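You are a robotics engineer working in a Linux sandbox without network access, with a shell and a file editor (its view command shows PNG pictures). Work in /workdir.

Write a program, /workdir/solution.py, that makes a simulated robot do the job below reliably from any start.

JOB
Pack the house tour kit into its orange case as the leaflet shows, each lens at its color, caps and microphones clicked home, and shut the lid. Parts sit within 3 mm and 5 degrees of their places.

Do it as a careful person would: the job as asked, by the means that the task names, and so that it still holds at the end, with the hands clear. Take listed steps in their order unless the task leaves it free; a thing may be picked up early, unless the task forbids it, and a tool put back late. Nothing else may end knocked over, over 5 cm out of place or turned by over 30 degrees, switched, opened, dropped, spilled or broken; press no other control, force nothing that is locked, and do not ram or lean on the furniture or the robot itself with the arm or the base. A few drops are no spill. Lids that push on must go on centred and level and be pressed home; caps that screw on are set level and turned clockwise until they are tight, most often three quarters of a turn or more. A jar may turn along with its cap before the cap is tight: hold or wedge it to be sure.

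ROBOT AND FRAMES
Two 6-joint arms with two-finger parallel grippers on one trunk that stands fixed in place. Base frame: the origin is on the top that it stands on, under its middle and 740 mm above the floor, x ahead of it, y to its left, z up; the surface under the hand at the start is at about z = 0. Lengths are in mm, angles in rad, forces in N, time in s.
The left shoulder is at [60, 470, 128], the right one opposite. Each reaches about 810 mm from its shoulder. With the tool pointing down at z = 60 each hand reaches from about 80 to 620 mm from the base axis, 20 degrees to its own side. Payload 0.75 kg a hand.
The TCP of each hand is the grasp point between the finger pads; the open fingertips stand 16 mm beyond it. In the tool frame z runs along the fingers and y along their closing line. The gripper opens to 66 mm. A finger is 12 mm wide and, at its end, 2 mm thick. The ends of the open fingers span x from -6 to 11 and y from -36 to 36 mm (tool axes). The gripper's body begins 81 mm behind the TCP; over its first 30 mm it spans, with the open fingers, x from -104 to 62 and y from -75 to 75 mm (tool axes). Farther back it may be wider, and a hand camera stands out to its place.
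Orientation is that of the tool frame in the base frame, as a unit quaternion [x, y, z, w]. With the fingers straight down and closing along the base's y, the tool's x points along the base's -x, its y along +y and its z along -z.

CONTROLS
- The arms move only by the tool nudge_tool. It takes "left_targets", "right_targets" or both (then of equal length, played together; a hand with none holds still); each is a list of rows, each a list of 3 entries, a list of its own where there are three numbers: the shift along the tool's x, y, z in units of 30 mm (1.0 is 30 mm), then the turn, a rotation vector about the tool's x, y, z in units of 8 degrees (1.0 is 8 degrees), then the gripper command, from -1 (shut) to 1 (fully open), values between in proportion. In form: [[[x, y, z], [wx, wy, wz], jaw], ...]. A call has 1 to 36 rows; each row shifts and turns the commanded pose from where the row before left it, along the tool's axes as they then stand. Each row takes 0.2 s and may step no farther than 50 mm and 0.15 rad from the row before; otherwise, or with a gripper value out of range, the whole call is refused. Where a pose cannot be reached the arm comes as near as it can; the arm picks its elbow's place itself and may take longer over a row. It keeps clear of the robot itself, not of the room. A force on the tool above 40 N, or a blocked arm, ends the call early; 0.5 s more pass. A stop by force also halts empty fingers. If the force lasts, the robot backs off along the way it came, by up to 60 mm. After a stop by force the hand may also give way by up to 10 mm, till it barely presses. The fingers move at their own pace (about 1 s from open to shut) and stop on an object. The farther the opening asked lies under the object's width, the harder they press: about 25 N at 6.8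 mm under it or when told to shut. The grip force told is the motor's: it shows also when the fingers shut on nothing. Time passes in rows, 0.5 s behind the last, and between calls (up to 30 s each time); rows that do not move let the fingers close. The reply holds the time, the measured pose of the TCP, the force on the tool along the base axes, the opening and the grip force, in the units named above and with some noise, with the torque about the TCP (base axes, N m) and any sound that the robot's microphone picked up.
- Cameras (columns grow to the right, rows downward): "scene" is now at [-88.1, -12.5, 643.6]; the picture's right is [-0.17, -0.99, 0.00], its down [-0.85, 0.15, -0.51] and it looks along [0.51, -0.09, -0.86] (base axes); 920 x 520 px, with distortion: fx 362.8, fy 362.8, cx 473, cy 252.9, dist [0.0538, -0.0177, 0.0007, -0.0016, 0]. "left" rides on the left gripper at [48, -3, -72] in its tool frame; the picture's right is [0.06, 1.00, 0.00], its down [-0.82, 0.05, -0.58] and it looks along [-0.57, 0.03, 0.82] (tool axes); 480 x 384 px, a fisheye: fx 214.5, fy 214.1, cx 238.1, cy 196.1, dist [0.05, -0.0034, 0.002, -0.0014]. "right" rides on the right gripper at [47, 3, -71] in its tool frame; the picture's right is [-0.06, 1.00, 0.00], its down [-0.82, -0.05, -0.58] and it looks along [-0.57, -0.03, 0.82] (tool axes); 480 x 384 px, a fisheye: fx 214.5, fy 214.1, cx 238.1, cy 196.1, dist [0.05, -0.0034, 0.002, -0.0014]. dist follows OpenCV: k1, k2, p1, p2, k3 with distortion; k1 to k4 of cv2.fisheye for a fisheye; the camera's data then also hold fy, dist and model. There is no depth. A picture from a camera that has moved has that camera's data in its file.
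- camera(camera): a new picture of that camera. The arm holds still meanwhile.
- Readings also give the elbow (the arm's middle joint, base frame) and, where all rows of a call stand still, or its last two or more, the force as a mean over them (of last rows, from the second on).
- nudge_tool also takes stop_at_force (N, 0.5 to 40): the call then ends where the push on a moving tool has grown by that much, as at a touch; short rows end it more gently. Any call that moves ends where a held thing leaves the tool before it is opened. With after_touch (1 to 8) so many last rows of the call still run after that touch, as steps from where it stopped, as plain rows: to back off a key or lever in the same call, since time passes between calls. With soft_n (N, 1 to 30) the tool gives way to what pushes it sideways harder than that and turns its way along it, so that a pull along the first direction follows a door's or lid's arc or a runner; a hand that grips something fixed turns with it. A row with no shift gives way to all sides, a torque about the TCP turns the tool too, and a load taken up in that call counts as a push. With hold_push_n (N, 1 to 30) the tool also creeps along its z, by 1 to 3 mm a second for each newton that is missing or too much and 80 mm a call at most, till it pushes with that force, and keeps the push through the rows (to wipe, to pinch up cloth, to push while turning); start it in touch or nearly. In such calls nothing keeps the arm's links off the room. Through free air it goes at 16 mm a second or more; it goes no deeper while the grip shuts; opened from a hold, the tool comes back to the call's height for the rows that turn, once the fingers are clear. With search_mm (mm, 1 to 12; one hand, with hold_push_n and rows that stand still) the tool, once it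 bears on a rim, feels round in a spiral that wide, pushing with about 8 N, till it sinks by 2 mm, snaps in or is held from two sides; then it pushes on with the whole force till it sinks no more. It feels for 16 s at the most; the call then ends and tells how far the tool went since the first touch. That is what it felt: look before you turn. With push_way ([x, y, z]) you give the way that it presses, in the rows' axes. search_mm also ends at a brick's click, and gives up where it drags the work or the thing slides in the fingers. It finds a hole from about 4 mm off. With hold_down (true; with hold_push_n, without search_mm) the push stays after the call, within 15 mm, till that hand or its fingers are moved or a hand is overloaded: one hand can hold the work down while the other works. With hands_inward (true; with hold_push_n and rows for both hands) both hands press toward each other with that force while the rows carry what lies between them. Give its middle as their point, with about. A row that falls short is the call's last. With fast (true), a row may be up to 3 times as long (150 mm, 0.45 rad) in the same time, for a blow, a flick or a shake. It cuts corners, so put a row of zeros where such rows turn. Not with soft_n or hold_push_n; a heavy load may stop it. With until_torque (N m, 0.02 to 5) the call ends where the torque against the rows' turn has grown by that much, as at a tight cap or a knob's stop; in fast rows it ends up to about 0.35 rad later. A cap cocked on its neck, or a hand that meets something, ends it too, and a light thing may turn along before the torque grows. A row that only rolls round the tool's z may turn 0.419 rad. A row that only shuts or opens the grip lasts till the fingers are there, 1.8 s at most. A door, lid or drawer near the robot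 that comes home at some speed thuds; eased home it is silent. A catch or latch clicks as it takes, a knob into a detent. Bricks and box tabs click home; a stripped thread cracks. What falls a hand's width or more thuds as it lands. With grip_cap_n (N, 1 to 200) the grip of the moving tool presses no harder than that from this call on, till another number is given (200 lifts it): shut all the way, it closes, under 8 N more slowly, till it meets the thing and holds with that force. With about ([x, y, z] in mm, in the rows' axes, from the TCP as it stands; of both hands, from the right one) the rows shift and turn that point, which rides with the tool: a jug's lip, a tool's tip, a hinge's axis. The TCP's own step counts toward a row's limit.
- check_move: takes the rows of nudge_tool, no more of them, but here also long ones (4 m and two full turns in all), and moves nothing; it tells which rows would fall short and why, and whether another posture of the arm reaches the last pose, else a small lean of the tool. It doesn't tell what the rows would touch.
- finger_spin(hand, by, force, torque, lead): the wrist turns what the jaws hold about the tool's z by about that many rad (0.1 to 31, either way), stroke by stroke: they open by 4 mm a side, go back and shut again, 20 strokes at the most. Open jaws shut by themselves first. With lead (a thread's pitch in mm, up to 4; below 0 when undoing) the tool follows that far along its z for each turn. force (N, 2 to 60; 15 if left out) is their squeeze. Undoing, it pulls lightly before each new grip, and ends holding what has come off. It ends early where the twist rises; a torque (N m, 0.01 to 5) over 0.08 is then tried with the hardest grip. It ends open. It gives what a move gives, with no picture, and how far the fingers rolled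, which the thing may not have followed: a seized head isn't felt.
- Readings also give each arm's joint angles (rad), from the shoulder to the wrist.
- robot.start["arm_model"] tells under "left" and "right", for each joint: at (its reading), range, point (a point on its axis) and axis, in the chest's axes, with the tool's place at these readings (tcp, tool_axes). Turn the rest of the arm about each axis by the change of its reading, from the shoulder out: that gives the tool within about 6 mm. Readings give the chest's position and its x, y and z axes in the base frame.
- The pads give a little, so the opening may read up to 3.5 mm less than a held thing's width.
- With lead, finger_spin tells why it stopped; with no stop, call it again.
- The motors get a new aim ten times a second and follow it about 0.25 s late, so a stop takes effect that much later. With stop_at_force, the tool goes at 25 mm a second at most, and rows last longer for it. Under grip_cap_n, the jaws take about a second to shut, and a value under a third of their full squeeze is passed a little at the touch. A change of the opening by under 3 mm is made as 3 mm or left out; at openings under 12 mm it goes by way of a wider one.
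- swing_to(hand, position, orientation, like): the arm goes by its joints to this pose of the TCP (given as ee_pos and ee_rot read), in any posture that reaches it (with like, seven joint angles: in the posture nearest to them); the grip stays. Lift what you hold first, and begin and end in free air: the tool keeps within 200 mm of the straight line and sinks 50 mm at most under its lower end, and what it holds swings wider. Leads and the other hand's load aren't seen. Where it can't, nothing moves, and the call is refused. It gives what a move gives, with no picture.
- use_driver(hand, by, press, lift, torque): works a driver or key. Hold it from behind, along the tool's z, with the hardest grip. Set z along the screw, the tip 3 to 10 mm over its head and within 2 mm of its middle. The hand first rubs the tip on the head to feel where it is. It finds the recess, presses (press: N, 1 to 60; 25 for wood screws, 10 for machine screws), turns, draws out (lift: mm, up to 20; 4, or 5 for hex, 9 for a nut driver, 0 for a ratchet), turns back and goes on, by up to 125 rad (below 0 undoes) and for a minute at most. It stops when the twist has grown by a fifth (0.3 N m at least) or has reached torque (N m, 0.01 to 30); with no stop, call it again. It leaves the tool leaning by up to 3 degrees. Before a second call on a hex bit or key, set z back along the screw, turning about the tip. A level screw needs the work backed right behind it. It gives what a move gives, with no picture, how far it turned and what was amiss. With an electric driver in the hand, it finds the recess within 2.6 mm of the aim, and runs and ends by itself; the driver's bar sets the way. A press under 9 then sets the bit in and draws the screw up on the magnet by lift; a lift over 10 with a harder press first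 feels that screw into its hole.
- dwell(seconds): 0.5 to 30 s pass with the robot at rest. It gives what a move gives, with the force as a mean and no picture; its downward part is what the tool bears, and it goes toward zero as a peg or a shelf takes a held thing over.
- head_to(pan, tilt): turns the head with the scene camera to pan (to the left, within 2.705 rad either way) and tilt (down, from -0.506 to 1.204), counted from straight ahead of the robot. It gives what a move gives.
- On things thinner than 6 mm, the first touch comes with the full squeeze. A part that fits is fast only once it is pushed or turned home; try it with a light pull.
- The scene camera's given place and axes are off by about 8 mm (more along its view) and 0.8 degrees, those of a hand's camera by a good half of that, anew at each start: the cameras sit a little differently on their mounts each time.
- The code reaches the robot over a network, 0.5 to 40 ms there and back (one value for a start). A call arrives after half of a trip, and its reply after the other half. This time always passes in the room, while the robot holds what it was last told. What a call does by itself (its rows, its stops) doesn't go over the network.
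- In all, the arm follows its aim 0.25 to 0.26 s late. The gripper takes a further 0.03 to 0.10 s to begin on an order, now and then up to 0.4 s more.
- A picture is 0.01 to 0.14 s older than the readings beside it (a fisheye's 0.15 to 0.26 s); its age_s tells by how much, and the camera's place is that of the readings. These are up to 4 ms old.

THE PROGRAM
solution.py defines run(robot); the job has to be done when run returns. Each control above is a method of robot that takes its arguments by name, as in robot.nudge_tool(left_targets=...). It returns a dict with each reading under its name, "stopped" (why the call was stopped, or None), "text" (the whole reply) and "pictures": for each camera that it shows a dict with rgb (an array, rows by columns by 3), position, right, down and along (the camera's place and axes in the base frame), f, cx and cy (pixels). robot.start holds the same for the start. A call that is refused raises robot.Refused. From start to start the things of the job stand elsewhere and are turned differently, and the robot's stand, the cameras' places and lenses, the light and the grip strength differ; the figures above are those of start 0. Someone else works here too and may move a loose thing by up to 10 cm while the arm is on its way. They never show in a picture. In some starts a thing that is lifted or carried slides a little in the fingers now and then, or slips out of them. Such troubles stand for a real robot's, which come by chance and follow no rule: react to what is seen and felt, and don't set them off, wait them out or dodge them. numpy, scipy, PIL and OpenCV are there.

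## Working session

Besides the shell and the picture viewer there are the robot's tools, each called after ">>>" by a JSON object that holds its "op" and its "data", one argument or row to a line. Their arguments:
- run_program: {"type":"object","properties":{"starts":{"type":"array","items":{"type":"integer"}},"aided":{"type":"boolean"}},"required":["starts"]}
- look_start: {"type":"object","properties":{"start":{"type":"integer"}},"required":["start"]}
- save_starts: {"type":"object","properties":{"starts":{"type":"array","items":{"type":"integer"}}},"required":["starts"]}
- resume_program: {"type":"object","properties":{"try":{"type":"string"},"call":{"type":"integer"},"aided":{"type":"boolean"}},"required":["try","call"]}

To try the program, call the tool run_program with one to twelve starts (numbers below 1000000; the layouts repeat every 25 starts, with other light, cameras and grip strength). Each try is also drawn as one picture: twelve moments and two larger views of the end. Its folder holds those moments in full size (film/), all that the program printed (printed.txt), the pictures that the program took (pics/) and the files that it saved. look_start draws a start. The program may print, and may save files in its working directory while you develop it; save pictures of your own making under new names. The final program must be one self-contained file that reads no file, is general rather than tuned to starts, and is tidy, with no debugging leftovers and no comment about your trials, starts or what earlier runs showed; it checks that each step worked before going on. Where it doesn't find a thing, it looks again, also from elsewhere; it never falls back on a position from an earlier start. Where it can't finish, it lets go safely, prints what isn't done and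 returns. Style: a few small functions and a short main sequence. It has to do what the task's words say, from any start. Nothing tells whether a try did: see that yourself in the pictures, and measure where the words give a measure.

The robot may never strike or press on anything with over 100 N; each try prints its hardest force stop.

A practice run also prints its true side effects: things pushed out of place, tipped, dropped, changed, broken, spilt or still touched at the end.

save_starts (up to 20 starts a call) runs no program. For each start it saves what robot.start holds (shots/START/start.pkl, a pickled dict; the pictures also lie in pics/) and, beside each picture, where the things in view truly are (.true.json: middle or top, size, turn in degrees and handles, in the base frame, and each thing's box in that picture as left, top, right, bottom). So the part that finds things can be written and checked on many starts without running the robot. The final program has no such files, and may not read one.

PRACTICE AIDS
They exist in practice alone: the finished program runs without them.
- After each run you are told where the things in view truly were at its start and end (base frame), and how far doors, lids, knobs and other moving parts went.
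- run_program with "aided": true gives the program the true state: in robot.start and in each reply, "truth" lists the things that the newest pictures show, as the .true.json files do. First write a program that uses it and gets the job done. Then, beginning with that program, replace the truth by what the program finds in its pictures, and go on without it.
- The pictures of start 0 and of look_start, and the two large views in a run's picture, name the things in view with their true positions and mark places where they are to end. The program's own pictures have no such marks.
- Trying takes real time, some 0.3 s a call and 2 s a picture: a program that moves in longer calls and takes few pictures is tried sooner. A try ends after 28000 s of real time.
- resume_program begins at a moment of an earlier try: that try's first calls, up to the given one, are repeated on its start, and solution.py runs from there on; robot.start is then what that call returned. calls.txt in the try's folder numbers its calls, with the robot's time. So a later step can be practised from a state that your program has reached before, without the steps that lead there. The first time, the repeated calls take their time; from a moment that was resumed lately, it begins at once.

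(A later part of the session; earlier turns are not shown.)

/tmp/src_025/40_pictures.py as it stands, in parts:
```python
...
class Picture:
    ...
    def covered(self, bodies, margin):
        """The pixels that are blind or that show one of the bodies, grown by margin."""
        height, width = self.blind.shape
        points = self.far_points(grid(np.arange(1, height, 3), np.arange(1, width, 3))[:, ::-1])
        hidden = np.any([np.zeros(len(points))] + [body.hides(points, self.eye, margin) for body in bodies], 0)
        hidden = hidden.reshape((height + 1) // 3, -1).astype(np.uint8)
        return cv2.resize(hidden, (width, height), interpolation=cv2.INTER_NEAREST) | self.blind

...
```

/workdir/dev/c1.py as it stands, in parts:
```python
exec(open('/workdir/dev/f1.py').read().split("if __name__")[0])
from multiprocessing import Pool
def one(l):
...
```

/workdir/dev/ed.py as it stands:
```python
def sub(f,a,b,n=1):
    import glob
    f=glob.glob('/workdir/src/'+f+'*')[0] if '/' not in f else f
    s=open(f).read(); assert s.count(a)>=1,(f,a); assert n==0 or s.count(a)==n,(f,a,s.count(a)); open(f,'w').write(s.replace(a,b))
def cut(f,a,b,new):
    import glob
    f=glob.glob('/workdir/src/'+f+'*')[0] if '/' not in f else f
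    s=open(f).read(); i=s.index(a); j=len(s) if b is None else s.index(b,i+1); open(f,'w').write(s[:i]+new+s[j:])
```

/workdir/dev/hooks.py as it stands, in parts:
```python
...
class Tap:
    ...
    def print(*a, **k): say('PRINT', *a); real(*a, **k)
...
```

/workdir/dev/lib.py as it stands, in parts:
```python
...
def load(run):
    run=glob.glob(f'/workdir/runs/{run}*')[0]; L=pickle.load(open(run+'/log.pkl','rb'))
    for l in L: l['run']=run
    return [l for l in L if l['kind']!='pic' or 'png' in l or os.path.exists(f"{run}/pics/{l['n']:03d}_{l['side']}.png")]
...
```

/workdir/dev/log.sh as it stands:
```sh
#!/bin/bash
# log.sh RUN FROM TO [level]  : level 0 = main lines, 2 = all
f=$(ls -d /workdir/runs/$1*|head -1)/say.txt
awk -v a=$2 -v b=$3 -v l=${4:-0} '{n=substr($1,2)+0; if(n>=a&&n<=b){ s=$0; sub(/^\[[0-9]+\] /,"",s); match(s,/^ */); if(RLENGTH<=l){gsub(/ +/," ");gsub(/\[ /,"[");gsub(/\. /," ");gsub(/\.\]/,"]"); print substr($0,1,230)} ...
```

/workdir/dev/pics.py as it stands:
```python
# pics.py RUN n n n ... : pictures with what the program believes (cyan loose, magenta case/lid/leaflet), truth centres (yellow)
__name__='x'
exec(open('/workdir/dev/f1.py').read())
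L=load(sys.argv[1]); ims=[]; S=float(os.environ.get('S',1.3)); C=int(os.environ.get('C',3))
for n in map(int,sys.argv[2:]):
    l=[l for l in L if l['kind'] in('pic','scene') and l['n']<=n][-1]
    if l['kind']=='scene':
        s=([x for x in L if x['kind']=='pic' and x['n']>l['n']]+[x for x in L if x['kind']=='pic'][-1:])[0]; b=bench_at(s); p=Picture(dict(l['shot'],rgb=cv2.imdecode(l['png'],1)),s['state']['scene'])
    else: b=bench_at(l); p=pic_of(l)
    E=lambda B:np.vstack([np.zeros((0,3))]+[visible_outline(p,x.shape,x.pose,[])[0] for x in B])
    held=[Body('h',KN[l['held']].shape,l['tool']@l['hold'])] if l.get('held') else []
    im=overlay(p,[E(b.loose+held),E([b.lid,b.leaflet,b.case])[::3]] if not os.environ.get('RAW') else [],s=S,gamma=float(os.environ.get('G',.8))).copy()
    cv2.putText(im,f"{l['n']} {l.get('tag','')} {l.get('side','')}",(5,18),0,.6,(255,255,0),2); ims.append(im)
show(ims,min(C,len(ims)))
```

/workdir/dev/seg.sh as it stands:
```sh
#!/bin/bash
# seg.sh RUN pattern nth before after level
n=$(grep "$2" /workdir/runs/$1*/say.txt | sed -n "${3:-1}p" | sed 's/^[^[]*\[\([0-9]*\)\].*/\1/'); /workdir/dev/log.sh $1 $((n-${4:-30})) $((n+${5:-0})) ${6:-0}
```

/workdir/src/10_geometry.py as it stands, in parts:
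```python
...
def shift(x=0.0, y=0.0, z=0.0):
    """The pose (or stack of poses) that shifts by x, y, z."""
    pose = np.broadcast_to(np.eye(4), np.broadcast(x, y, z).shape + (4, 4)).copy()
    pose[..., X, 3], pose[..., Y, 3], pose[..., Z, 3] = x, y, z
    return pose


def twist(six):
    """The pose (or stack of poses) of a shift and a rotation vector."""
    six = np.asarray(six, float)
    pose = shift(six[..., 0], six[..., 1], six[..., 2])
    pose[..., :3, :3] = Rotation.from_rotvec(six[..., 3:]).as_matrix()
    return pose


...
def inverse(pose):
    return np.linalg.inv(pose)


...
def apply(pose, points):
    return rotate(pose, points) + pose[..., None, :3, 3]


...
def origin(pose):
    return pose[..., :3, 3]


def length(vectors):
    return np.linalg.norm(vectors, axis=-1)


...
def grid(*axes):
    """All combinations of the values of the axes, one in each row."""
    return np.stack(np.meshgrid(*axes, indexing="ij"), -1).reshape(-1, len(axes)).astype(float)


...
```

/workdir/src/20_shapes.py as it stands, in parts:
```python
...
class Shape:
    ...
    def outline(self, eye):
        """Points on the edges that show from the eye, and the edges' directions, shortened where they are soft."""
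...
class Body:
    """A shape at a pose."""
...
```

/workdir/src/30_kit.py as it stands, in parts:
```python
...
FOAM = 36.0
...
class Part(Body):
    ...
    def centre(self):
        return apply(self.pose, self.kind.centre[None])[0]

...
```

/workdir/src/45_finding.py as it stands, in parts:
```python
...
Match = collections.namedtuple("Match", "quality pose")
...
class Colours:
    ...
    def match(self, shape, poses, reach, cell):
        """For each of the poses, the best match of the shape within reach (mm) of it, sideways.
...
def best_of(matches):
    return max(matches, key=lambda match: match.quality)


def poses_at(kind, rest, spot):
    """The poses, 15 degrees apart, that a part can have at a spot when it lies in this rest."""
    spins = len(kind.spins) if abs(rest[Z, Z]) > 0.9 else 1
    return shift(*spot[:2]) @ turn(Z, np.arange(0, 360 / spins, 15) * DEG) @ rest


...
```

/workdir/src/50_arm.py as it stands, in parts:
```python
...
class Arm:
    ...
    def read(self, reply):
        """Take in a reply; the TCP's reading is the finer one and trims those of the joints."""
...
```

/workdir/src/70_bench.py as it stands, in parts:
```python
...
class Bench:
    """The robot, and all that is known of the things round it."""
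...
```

View /workdir/v/a.png

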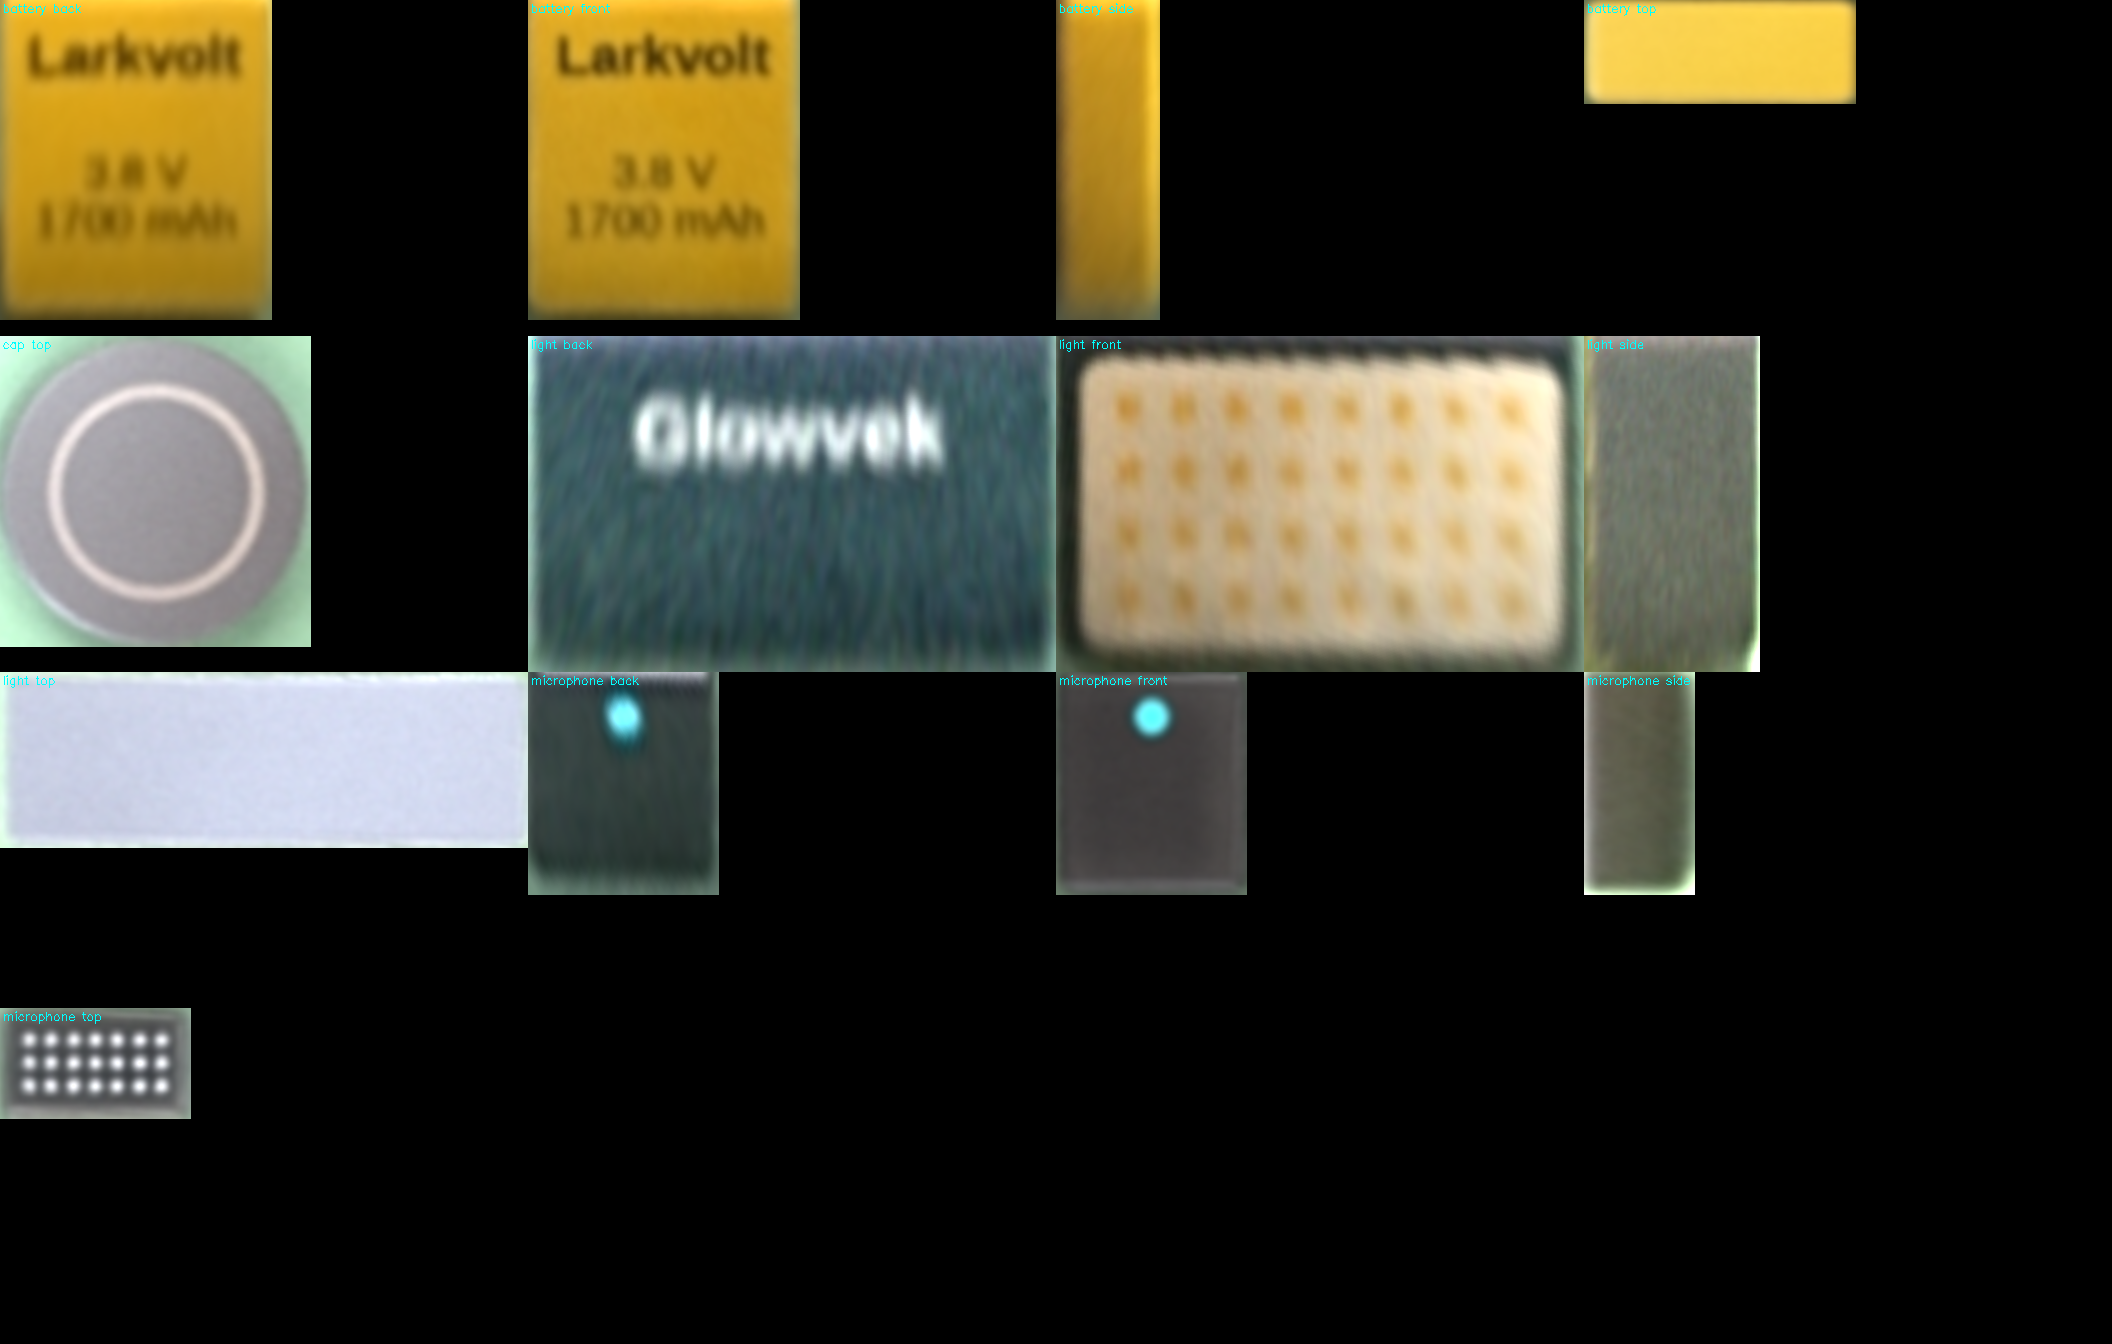

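View /workdir/v/a.png

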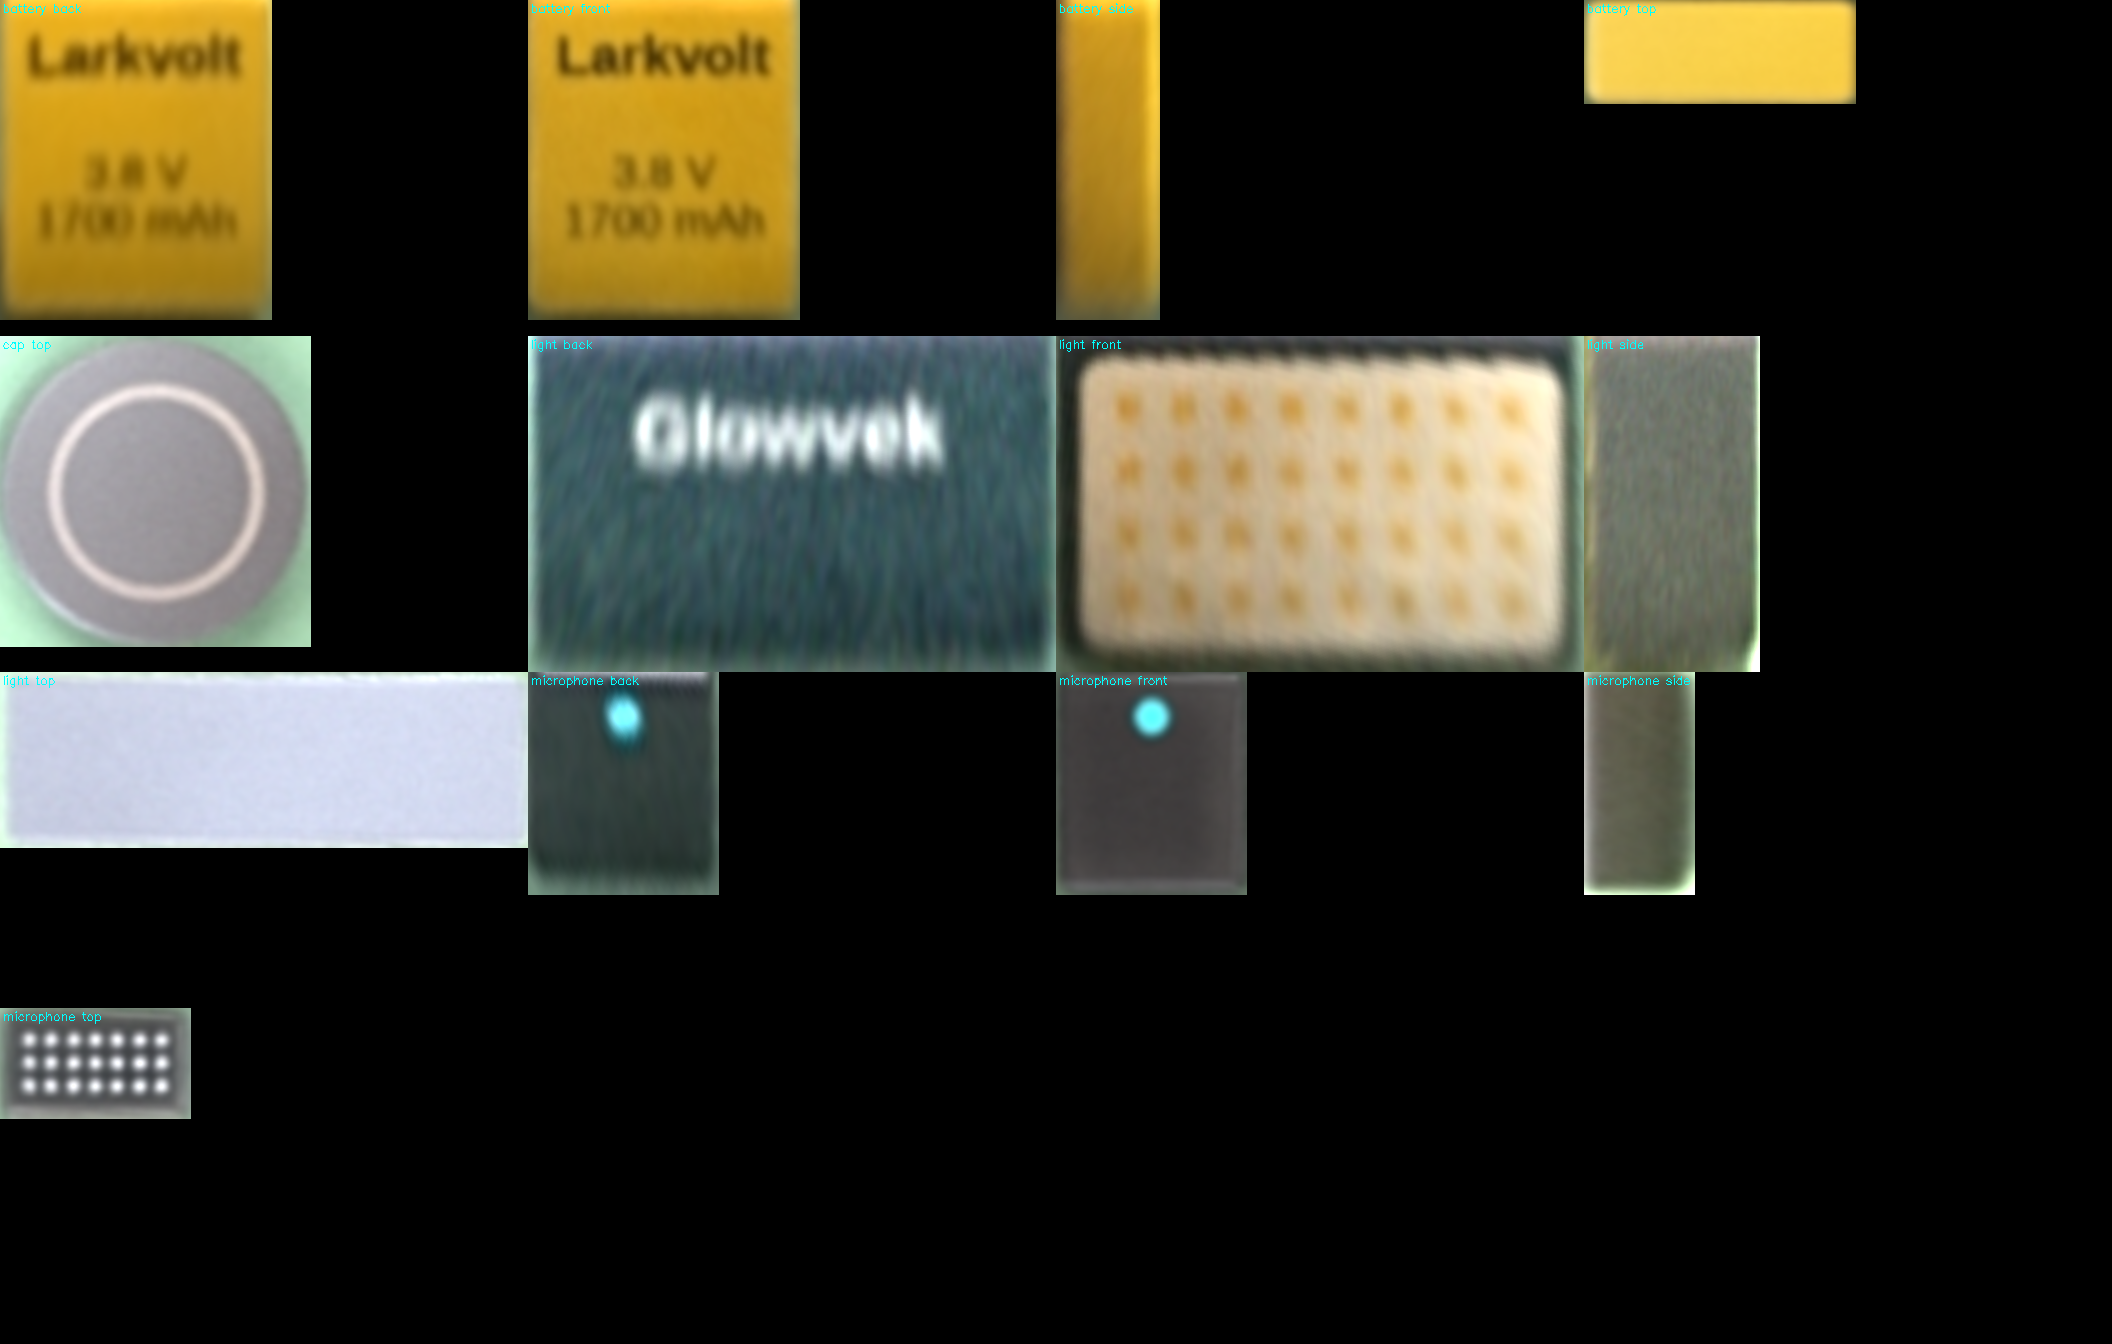

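```bash
cd /workdir && sed -i "s/^from multiprocessing import Pool/from multiprocessing import Pool; __name__='__main__'/" dev/d5.py && time ALL=1 OMP_NUM_THREADS=1 python3 dev/d5.py 'range(46)' | sed 's/  */ /g'
```

```text
0 152 130 battery v2 q37 0.28 err [-1 2 -3] tilt 2/0 5s
1 152 182 blue le v2 q70 0.29 err [ 0 0 -1] tilt 139/135 3s
2 152 263 cap v2 q36 0.31 err [-1 1 -3] tilt 8/180 3s
3 155 134 camera v2 q110 0.35 err [ 0 1 -1] tilt 91/90 7s
4 155 158 microph v2 q39 0.30 err [ 0 -1 0] tilt 90/90 5s
5 155 183 green l v2 q137 0.32 err [0 0 1] tilt 43/43 4s
6 156 136 tripod v2 q76 0.23 err [ 0 -3 0] tilt 82/90 6s
7 156 162 microph v1 q13 0.35 err [-17 29 14] tilt 4/90 2s BAD
8 156 239 cap v1 q6 0.33 err [28 87 17] tilt 45/0 1s BAD
9 157 139 light v2 q95 0.32 err [1 0 0] tilt 1/0 4s
10 157 165 blue le v2 q151 0.39 err [1 0 0] tilt 4/0 3s
11 157 191 battery v2 q23 0.15 err [-2 6 0] tilt 96/0 4s
12 157 247 cap v2 q26 0.22 err [ 0 0 -2] tilt 40/0 3s
13 161 137 green l v2 q44 0.22 err [-1 0 -1] tilt 145/137 4s
14 161 162 camera v2 q86 0.28 err [ 0 0 -1] tilt 1/0 5s
15 161 190 microph v1 q12 0.19 err [ 8 -5 16] tilt 77/90 2s BAD
16 161 210 battery v2 q50 0.35 err [ 0 1 -4] tilt 90/90 3s
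17 162 136 cap v2 q37 0.31 err [-1 1 0] tilt 40/0 4s
18 162 161 blue le v2 q151 0.37 err [ 1 1 -1] tilt 1/0 5s
19 162 186 light v2 q130 0.35 err [ 0 0 -2] tilt 81/90 5s
20 162 242 green l v1 q21 0.10 err [-30 2 -21] tilt 86/180 2s BAD
21 163 133 camera v2 q163 0.45 err [-1 1 -1] tilt 95/89 5s
22 163 184 cap v2 q41 0.40 err [ 0 1 -2] tilt 173/0 3s
23 163 261 cap v2 q37 0.32 err [0 0 0] tilt 174/0 3s
24 166 190 battery v2 q27 0.17 err [1 0 2] tilt 89/90 3s
25 166 215 cap v2 q39 0.32 err [1 1 0] tilt 35/144 3s
26 166 266 microph v2 q23 0.18 err [0 0 0] tilt 141/43 5s
27 166 291 cap v2 q34 0.29 err [ 0 1 -2] tilt 146/0 4s
28 168 123 cap v2 q34 0.29 err [0 0 0] tilt 33/0 3s
29 168 152 camera v2 q96 0.35 err [1 1 0] tilt 3/0 7s
30 168 191 green l v2 q136 0.35 err [-2 0 0] tilt 11/0 3s
31 171 128 cap v2 q34 0.33 err [0 0 0] tilt 178/0 3s
32 171 159 microph v2 q40 0.33 err [0 0 0] tilt 92/90 5s
33 171 185 cap v2 q31 0.27 err [ 0 -1 0] tilt 29/25 4s
34 171 239 red len v2 q132 0.34 err [2 0 1] tilt 4/0 5s
35 173 125 cap v2 q29 0.27 err [ 0 1 -5] tilt 9/0 3s
36 173 176 cap v2 q39 0.33 err [ 1 0 -2] tilt 176/0 4s
37 173 201 battery v2 q30 0.33 err [ 0 -2 -7] tilt 119/90 4s BAD
38 173 223 microph v2 q27 0.20 err [-1 0 0] tilt 87/90 5s
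39 173 249 tripod v2 q98 0.25 err [ 0 -2 0] tilt 4/90 6s
40 173 275 blue le v2 q129 0.33 err [1 0 0] tilt 3/0 4s
41 174 189 microph v2 q28 0.21 err [ 1 1 -1] tilt 78/90 4s
42 174 241 cap v2 q35 0.30 err [ 0 0 -2] tilt 32/18 4s
44 174 312 battery v2 q51 0.31 err [ 0 0 -4] tilt 91/90 4s
45 174 337 camera v2 q93 0.36 err [ 0 1 -1] tilt 1/0 5s
5 bad of 45
real	1m36.720s
user	3m4.974s
sys	0m0.797s
```

```bash
cd /workdir && python3 - <<'EOF'
exec(open('dev/ed.py').read())
cut('/workdir/dev/stray.py','def climb',None,'''def best_twist(views, kind, pose, twists, count):
    pivot = shift(*apply(pose, kind.centre[None])[0])
    moves = pivot @ twists @ inverse(pivot)
    support = sum(view.support(kind.shape, pose, moves, count) for view in views)
    return Match(support.max(), moves[support.argmax()] @ pose)


def home_on_edges(views, kind, poses, freedom):
    scatter = np.vstack([np.zeros(6), np.random.default_rng(0).uniform(-1, 1, (P['n'], 6))]) * freedom
    for count, keep, spread in P['stages']:
        twists = twist(scatter * np.repeat(spread, (2, 1, 3)))
        matches = sorted((best_twist(views, kind, pose, twists, count) for pose in poses), key=lambda match: -match.quality)
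        poses = [match.pose for match in matches[:keep]]
    return matches[0]


def find_stray(views, kind, spots):
    spots = shift(*np.transpose(spots), FOAM)[:, None]
    flat = np.vstack([poses_at(kind, rest, np.zeros(2)) for rest in kind.rests])
    tilted = twist(np.c_[np.zeros((P['tilted'], 3)), Rotation.random(P['tilted'], 0).as_rotvec()])
    tilted = np.vstack([flat, shift(z=kind.size.min() / 2) @ tilted @ shift(*-kind.middle)])
    a = home_on_edges(views, kind, (spots @ flat).reshape(-1, 4, 4), (1, 1, 0, 0, 0, 1))
    b = home_on_edges(views, kind, (spots @ tilted).reshape(-1, 4, 4), 1)
    global RATIO; RATIO = a.quality / b.quality
    return [best_of([a, Match(b.quality * P['prior'], b.pose)])]
P = dict(prior=0.85, blur=1.0, cap=1.0, wide=4, base=0.1, after=0.8, n=600, tilted=100, stages=((40, 200, (30, 14, 0)), (80, 100, (4, 12, 0.15)), (80, 40, (3, 4, 0.2)), (80, 20, (2, 3, 0.1)), (80, 10, (1, 2, 0.05)), (80, 1, (1, 1, 0.03))))
''')
sub('/workdir/dev/d5.py','''    im=np.hstack''','''    ratio=RATIO; full=sum(len(k.shape.outline(origin(inverse(m.pose)@v.picture.pose))[0]) for v in V); neg=''
    if os.environ.get('NEG'):
        W=views_of(d,Body('x',k.shape,m.pose)); w=find_stray(W,k,[s for s in grid(np.arange(-110,111,55),(-55,0,55)) if length(s-c[:2])<RAD+30])[0]; neg=f" NEG {w.quality:.0f} {w.quality/sum(len(k.shape.outline(origin(inverse(w.pose)@v.picture.pose))[0]) for v in W):.2f}"
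    im=np.hstack''')
sub('/workdir/dev/d5.py','''{m.quality/max(n,1):.2f} err''','''{m.quality/full:.2f} r{ratio:.2f}{neg} err''')
sub('/workdir/dev/d5.py','def views_of(d):','def views_of(d,hide=None):')
sub('/workdir/dev/d5.py','''b=Bench.__new__(Bench); b.filled''','''p.blind=p.covered([hide],4) if hide else p.blind; b=Bench.__new__(Bench); b.filled''')
sub('/workdir/dev/d5.py','if not V: return None','if len(V)<2: return None')
sub('/workdir/dev/d5.py','''{d['tag']} {d['name'][:7]} v{len(V)}''','''{d['name'][:7]}''')
sub('/workdir/dev/d5.py',''' {time.time()-t0:.0f}s"''','"')
EOF
time NEG=1 ALL=1 OMP_NUM_THREADS=1 python3 dev/d5.py 'range(46)' | sed 's/  */ /g'
```

```text
0 battery q35 0.26 r0.71 NEG 24 0.16 err [-1 2 -3] tilt 3/0
1 blue le q62 0.25 r0.41 NEG 31 0.07 err [ 0 -1 -1] tilt 137/135
2 cap q30 0.26 r0.81 NEG 22 0.25 err [-1 1 -9] tilt 170/180 BAD
3 camera q109 0.35 r0.99 NEG 20 0.06 err [0 0 0] tilt 90/90
4 microph q39 0.30 r1.01 NEG 11 0.10 err [ 0 -1 0] tilt 90/90
5 green l q115 0.27 r0.40 NEG 30 0.07 err [1 0 1] tilt 43/43
6 tripod q83 0.22 r1.02 NEG 23 0.06 err [-1 -2 0] tilt 180/90
9 light q96 0.32 r0.96 NEG 24 0.07 err [1 0 0] tilt 0/0
10 blue le q143 0.37 r0.98 NEG 14 0.06 err [ 0 -1 0] tilt 0/0
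11 battery q18 0.12 r0.51 NEG 10 0.07 err [-2 5 2] tilt 98/0 BAD
12 cap q23 0.24 r0.87 NEG 11 0.10 err [ 1 -1 0] tilt 0/0
13 green l q40 0.20 r0.40 NEG 22 0.09 err [ 0 2 -1] tilt 138/137
14 camera q83 0.27 r1.00 NEG 20 0.06 err [0 0 0] tilt 0/0
16 battery q43 0.33 r0.87 NEG 12 0.08 err [ 0 -1 0] tilt 90/90
17 cap q32 0.29 r0.86 NEG 10 0.09 err [0 0 0] tilt 180/0
18 blue le q145 0.36 r1.00 NEG 23 0.06 err [1 1 0] tilt 0/0
19 light q116 0.33 r0.90 NEG 32 0.08 err [1 0 0] tilt 90/90
21 camera q137 0.38 r0.67 NEG 29 0.07 err [-1 0 -2] tilt 94/89
22 cap q37 0.38 r0.93 NEG 24 0.26 err [0 1 0] tilt nan/0
23 cap q33 0.30 r0.89 NEG 9 0.07 err [0 0 0] tilt 180/0
24 battery q28 0.17 r1.10 NEG 11 0.06 err [1 0 0] tilt 90/90
25 cap q34 0.28 r0.49 NEG 9 0.07 err [2 1 1] tilt 35/144
26 microph q18 0.14 r0.54 NEG 12 0.10 err [1 1 2] tilt 143/43
27 cap q32 0.29 r0.96 NEG 15 0.14 err [0 0 0] tilt 0/0
28 cap q30 0.25 r0.83 NEG 10 0.09 err [1 0 0] tilt 144/0
29 camera q76 0.27 r0.53 NEG 25 0.07 err [0 0 0] tilt 1/0
30 green l q121 0.35 r0.89 NEG 13 0.07 err [1 0 0] tilt 0/0
31 cap q33 0.32 r0.99 NEG 10 0.09 err [0 0 0] tilt 180/0
32 microph q43 0.32 r1.10 NEG 12 0.09 err [0 0 0] tilt 90/90
33 cap q27 0.22 r0.58 NEG 19 0.15 err [-1 0 0] tilt 150/25
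34 red len q126 0.32 r0.96 NEG 26 0.07 err [ 1 -1 0] tilt 0/0
35 cap q25 0.23 r0.81 NEG 24 0.26 err [ 0 0 -4] tilt 11/0
36 cap q40 0.33 r1.00 NEG 19 0.20 err [1 0 0] tilt 180/0
37 battery q25 0.15 r0.62 NEG 12 0.09 err [ -1 -11 -27] tilt 74/90 BAD
38 microph q29 0.20 r1.02 NEG 18 0.16 err [-1 0 0] tilt 90/90
39 tripod q94 0.23 r0.95 NEG 23 0.07 err [ 0 -2 -1] tilt 180/90
40 blue le q109 0.31 r0.71 NEG 29 0.13 err [0 0 1] tilt 2/0
41 microph q28 0.21 r1.02 NEG 11 0.09 err [0 1 0] tilt 90/90
42 cap q29 0.25 r0.72 NEG 17 0.16 err [ 0 0 -1] tilt 149/18
44 battery q45 0.30 r0.88 NEG 21 0.11 err [-1 -1 0] tilt 90/90
45 camera q88 0.29 r0.97 NEG 41 0.12 err [0 1 0] tilt 0/0
3 bad of 41/workdir/dev/d5.py:36: RuntimeWarning: invalid value encountered in arccos
  return f"{i} {d['name'][:7]} q{m.quality:.0f} {m.quality/full:.2f} r{ratio:.2f}{neg} err {e.round().astype(int)} tilt {np.arccos(m.pose[2,2])/DEG:.0f}/{d['tilt']}"+(' BAD' if length(e)>6 else ''),im

real	5m21.413s
user	10m29.576s
sys	0m1.147s
```

```bash
cd /workdir && sed -i 's/(200,200)/(300,300)/; s/os.environ.get(.ALL.)\],5)/os.environ.get("ALL")],3)/' dev/d5.py && ALL=1 P="prior=0.78,base=0.15" OMP_NUM_THREADS=1 python3 dev/d5.py '[0,2,37,35,24,26]' | sed 's/  */ /g'
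```

```text
0 battery q27 0.20 r0.68 err [-1 2 -3] tilt 3/0
2 cap q25 0.24 r0.81 err [1 0 0] tilt 180/180
37 battery q20 0.12 r0.60 err [ 0 -3 -11] tilt 85/90 BAD
35 cap q20 0.19 r0.76 err [ 0 1 -5] tilt 11/0
24 battery q22 0.14 r1.04 err [1 0 0] tilt 90/90
26 microph q12 0.09 r0.44 err [1 1 2] tilt 143/43
1 bad of 6
```

View /workdir/v/a.png

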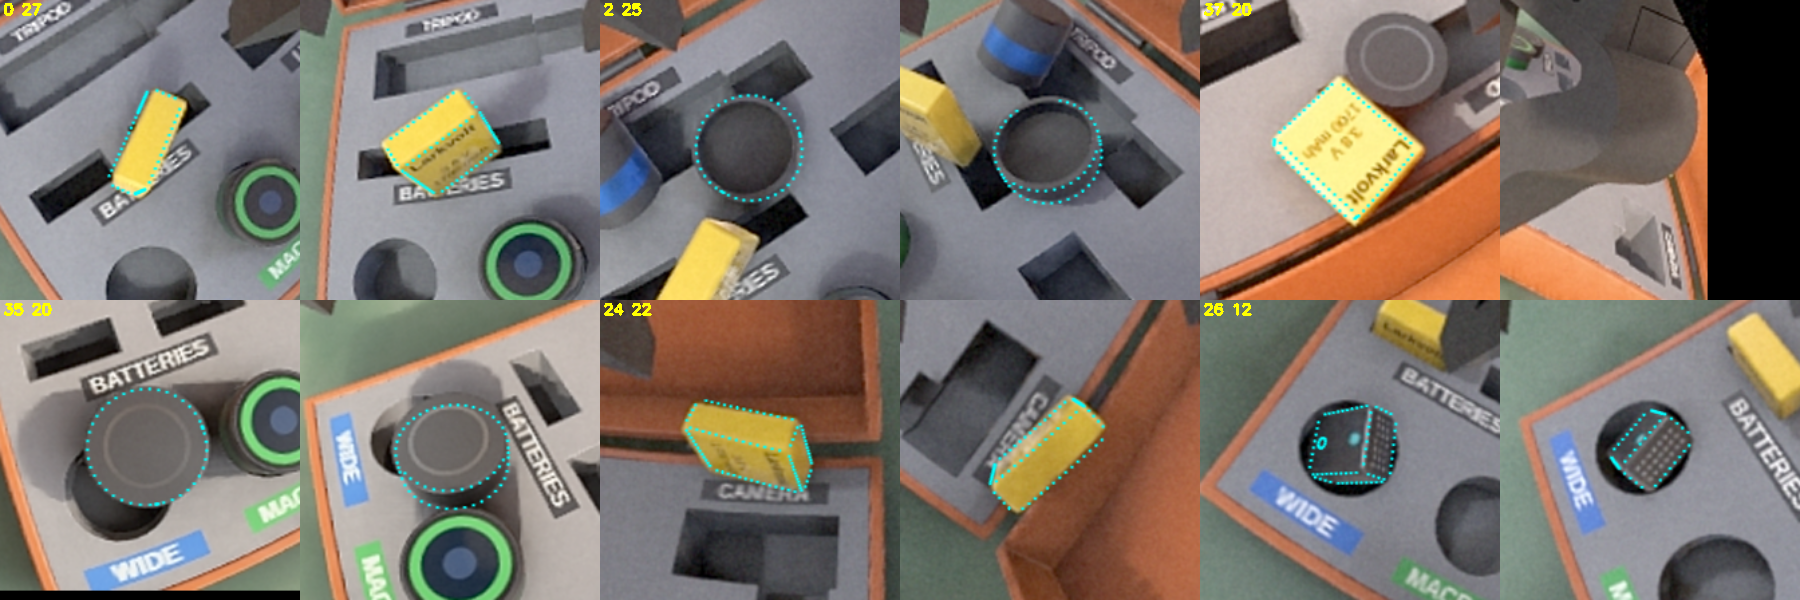

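```bash
cd /workdir && dev/log.sh 028_start204 77 90 3 | sed 's/  */ /g' | cut -c1-100; dev/log.sh 028_start204 98 109 3 | sed 's/  */ /g' | cut -c1-100 | tail -6; python3 - <<'EOF'
exec(open('/workdir/dev/all.py').read())
L=load('028_start204')
print([(l['n'],l['reply']['right_grip_width']) for l in L if l['kind']=='call' and (84<=l['n']<=90 or 104<=l['n']<=109)])
EOF
dev/seg.sh 028_start203 "case is not" 1 6 6 2 | sed 's/  */ /g'| cut -c1-120;  for r in 203 204 208 210 214; do grep -B1 "PRINT.* is not where" runs/028_start$r/say.txt | grep examine; done
```

```text
[77] home [-1.5 -0.3 -1.3]
[78] home [1.1 0.3 -0.4]
[79] home [0.1 -0.4 0 ]
[80] sink 4.0 [-0.3 0.4 -3.9] 0.1 
[81] sink 8.0 [-0.8 0.7 -7.8] 0.1 
[82] sink 12.0 [-0.3 1.1 -12.3] 0.8 
[83] sink 16.0 [-0.3 1.1 -15 ] 0.6 
[84] sink 19.0 [-0.5 1.4 -16.9] 1.9 
[85] sink 20.2 [-0.6 1.7 -17.8] 6.5 
[90] PRINT Setback: the grip missed the case.
[100] sink 8.0 [-0.2 -0.3 -8 ] -0.2 
[101] sink 12.0 [0.1 -0.1 -11.5] 0.1 
[102] sink 16.0 [-0.2 1.5 -13.4] 2.9 
[103] sink 19.6 [-0.7 2 -15.1] 4.9 
[104] sink 21.5 [-1.4 2.8 -16.2] 5.9 
[109] PRINT Setback: the grip missed the case.
[(84, 38.1), (85, 38.1), (86, 31.1), (87, 31.1), (88, 30.8), (89, 37.8), (90, 37.8), (104, 38.1), (105, 31.3), (106, 31.3), (107, 31.3), (108, 38.1), (109, 38.1)]
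[534] slide [-24.5 25.3 0.9] 26.1 [-8.1 8.6 7.4]
[535] slide [-15.3 16.2 1.2] 26.4 [-11.3 6.6 5.3]
[536] slide [-11.3 12.6 1.3] 26.4 [-10.3 6 1 ]
[540] case 0 0.21 [-0.3 0.4 0 ]
[540] case 9 0.18 [4.2 -10.1 -0.1]
[540] case 36 0.28 [-9.1 -7.3 0.9]
[540] PRINT Setback: the case is not where it was seen.
[544] survey 0.87 [-0.4 -8 0 0 0 19.6]
[544] stock 4 []
[544] MOVE cap left 38.8 packs 30 910.0
[447] examine 0.13 24.2 E 66 43 0 y0
[355] examine 0.01 32.9 E 44 67 -1 y0
[458] examine 0.22 24.7 E -24 51 0 y0
[294] examine 0.0 25.7 E 67 57 -0 y0
[44] examine 0.34 151.7 E 44 58 -1 y4
```

```bash
cd /workdir && dev/log.sh 028_start203 510 537 2 | sed 's/  */ /g' | cut -c1-100; grep -h -E "SLIDE|slid " runs/028*/say.txt | sed 's/  */ /g'; S=0.8 C=3 python3 dev/pics.py 028_start203 520 540 544
```

```text
[510] stock 3 [('cap', 0.83, 'E 4 -4 0 y0')]
[510] inspected cap 0.83 E 4 -4 0 y0
[510] SLIDE [50 -0 0 -0 0 -29.8] right 22.0
[514] case 0 0.81 [-0 -1.5 0.4]
[514] case 9 0.81 [-0 -1.5 0.4]
[526] slide [-4.3 4.3 0.2] 21.1 [-4.7 -3.6 -0.9]
[527] slide [-8.3 8.1 0.4] 21.4 [-3.5 -1.9 -3 ]
[528] slide [-12.2 11.7 0.2] 21.8 [-4.2 1.6 -0.7]
[529] slide [-15.7 14.8 1.2] 22.4 [-2.9 5 5.8]
[530] slide [-19.5 18.2 0.3] 23.1 [-4.2 8.3 6.2]
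[531] slide [-23.1 21.8 0.2] 24.1 [-9.6 3.1 0.3]
[532] slide [-22.1 21.9 0.9] 24.8 [-9.1 3 -2 ]
[533] slide [-25 25.1 0.8] 25.4 [-16.3 -0.4 2.4]
[534] slide [-24.5 25.3 0.9] 26.1 [-8.1 8.6 7.4]
[535] slide [-15.3 16.2 1.2] 26.4 [-11.3 6.6 5.3]
[536] slide [-11.3 12.6 1.3] 26.4 [-10.3 6 1 ]
[444] SLIDE [-75. -25. 0. 0. -0. 29.8] right 22.0
[471] slid [ 22.2 15.8 -0. 0.1 0.1 -12.6]
[454] SLIDE [ 25. -50. 0. 0. -0. -29.8] left 22.0
[480] slid [ 2.1 -2.4 -0.4 -0. 0.2 11. ]
[510] SLIDE [ 50. -0. 0. -0. 0. -29.8] right 22.0
[73] SLIDE [-25. 0. -0. -0. -0. 14.9] right 28.0
[94] SLIDE [-25. 0. 0. 0. 0. 14.9] right 28.0
[113] SLIDE [-0. 25. 0. 0. 0. 29.8] left 28.0
[139] slid [11.3 2.8 0.6 0.3 0.1 -6.3]
[832] SLIDE [-0. 75. 0. 0. -0. 14.9] left 22.0
[860] slid [-4.1 -6.9 0.6 0.5 0.1 -1. ]
[245] SLIDE [ 25. -75. 0. -0. -0. 29.8] right 22.0
[271] slid [ 3.9 5. -0.2 0.1 0.1 -9.3]
[131] SLIDE [-50. -25. 0. -0. 0. -14.9] right 28.0
[158] slid [ -3.1 -12.1 0.6 -0.3 -0.2 -0.5]
[807] SLIDE [-0. 25. 0. -0. 0. 14.9] right 22.0
[833] slid [-3.1 -0.4 -0.2 0.3 -0.2 -7.1]
[86] SLIDE [-25. -75. 0. -0. 0. 44.8] right 28.0
[114] slid [ 2.3 -0.8 -0.1 0.2 -0.1 -6. ]
[202] SLIDE [-25. -50. 0. -0. -0. 29.8] right 22.0
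[227] slid [ 8.7 10.6 0. 0.5 0. -15.4]
[437] SLIDE [ 50. 25. 0. 0. -0. -14.9] right 22.0
[465] slid [-11.7 -23.6 0.2 0.1 -0.1 9.5]
[186] SLIDE [-25. 0. 0. 0. -0. 14.9] right 22.0
[213] slid [10.3 9.9 -0.3 -0. -0. -8.7]
[370] SLIDE [ 50. -50. 0. 0. -0. 29.8] left 22.0
[398] slid [ -4.3 2.5 0.4 0.1 0.2 -12.2]
```

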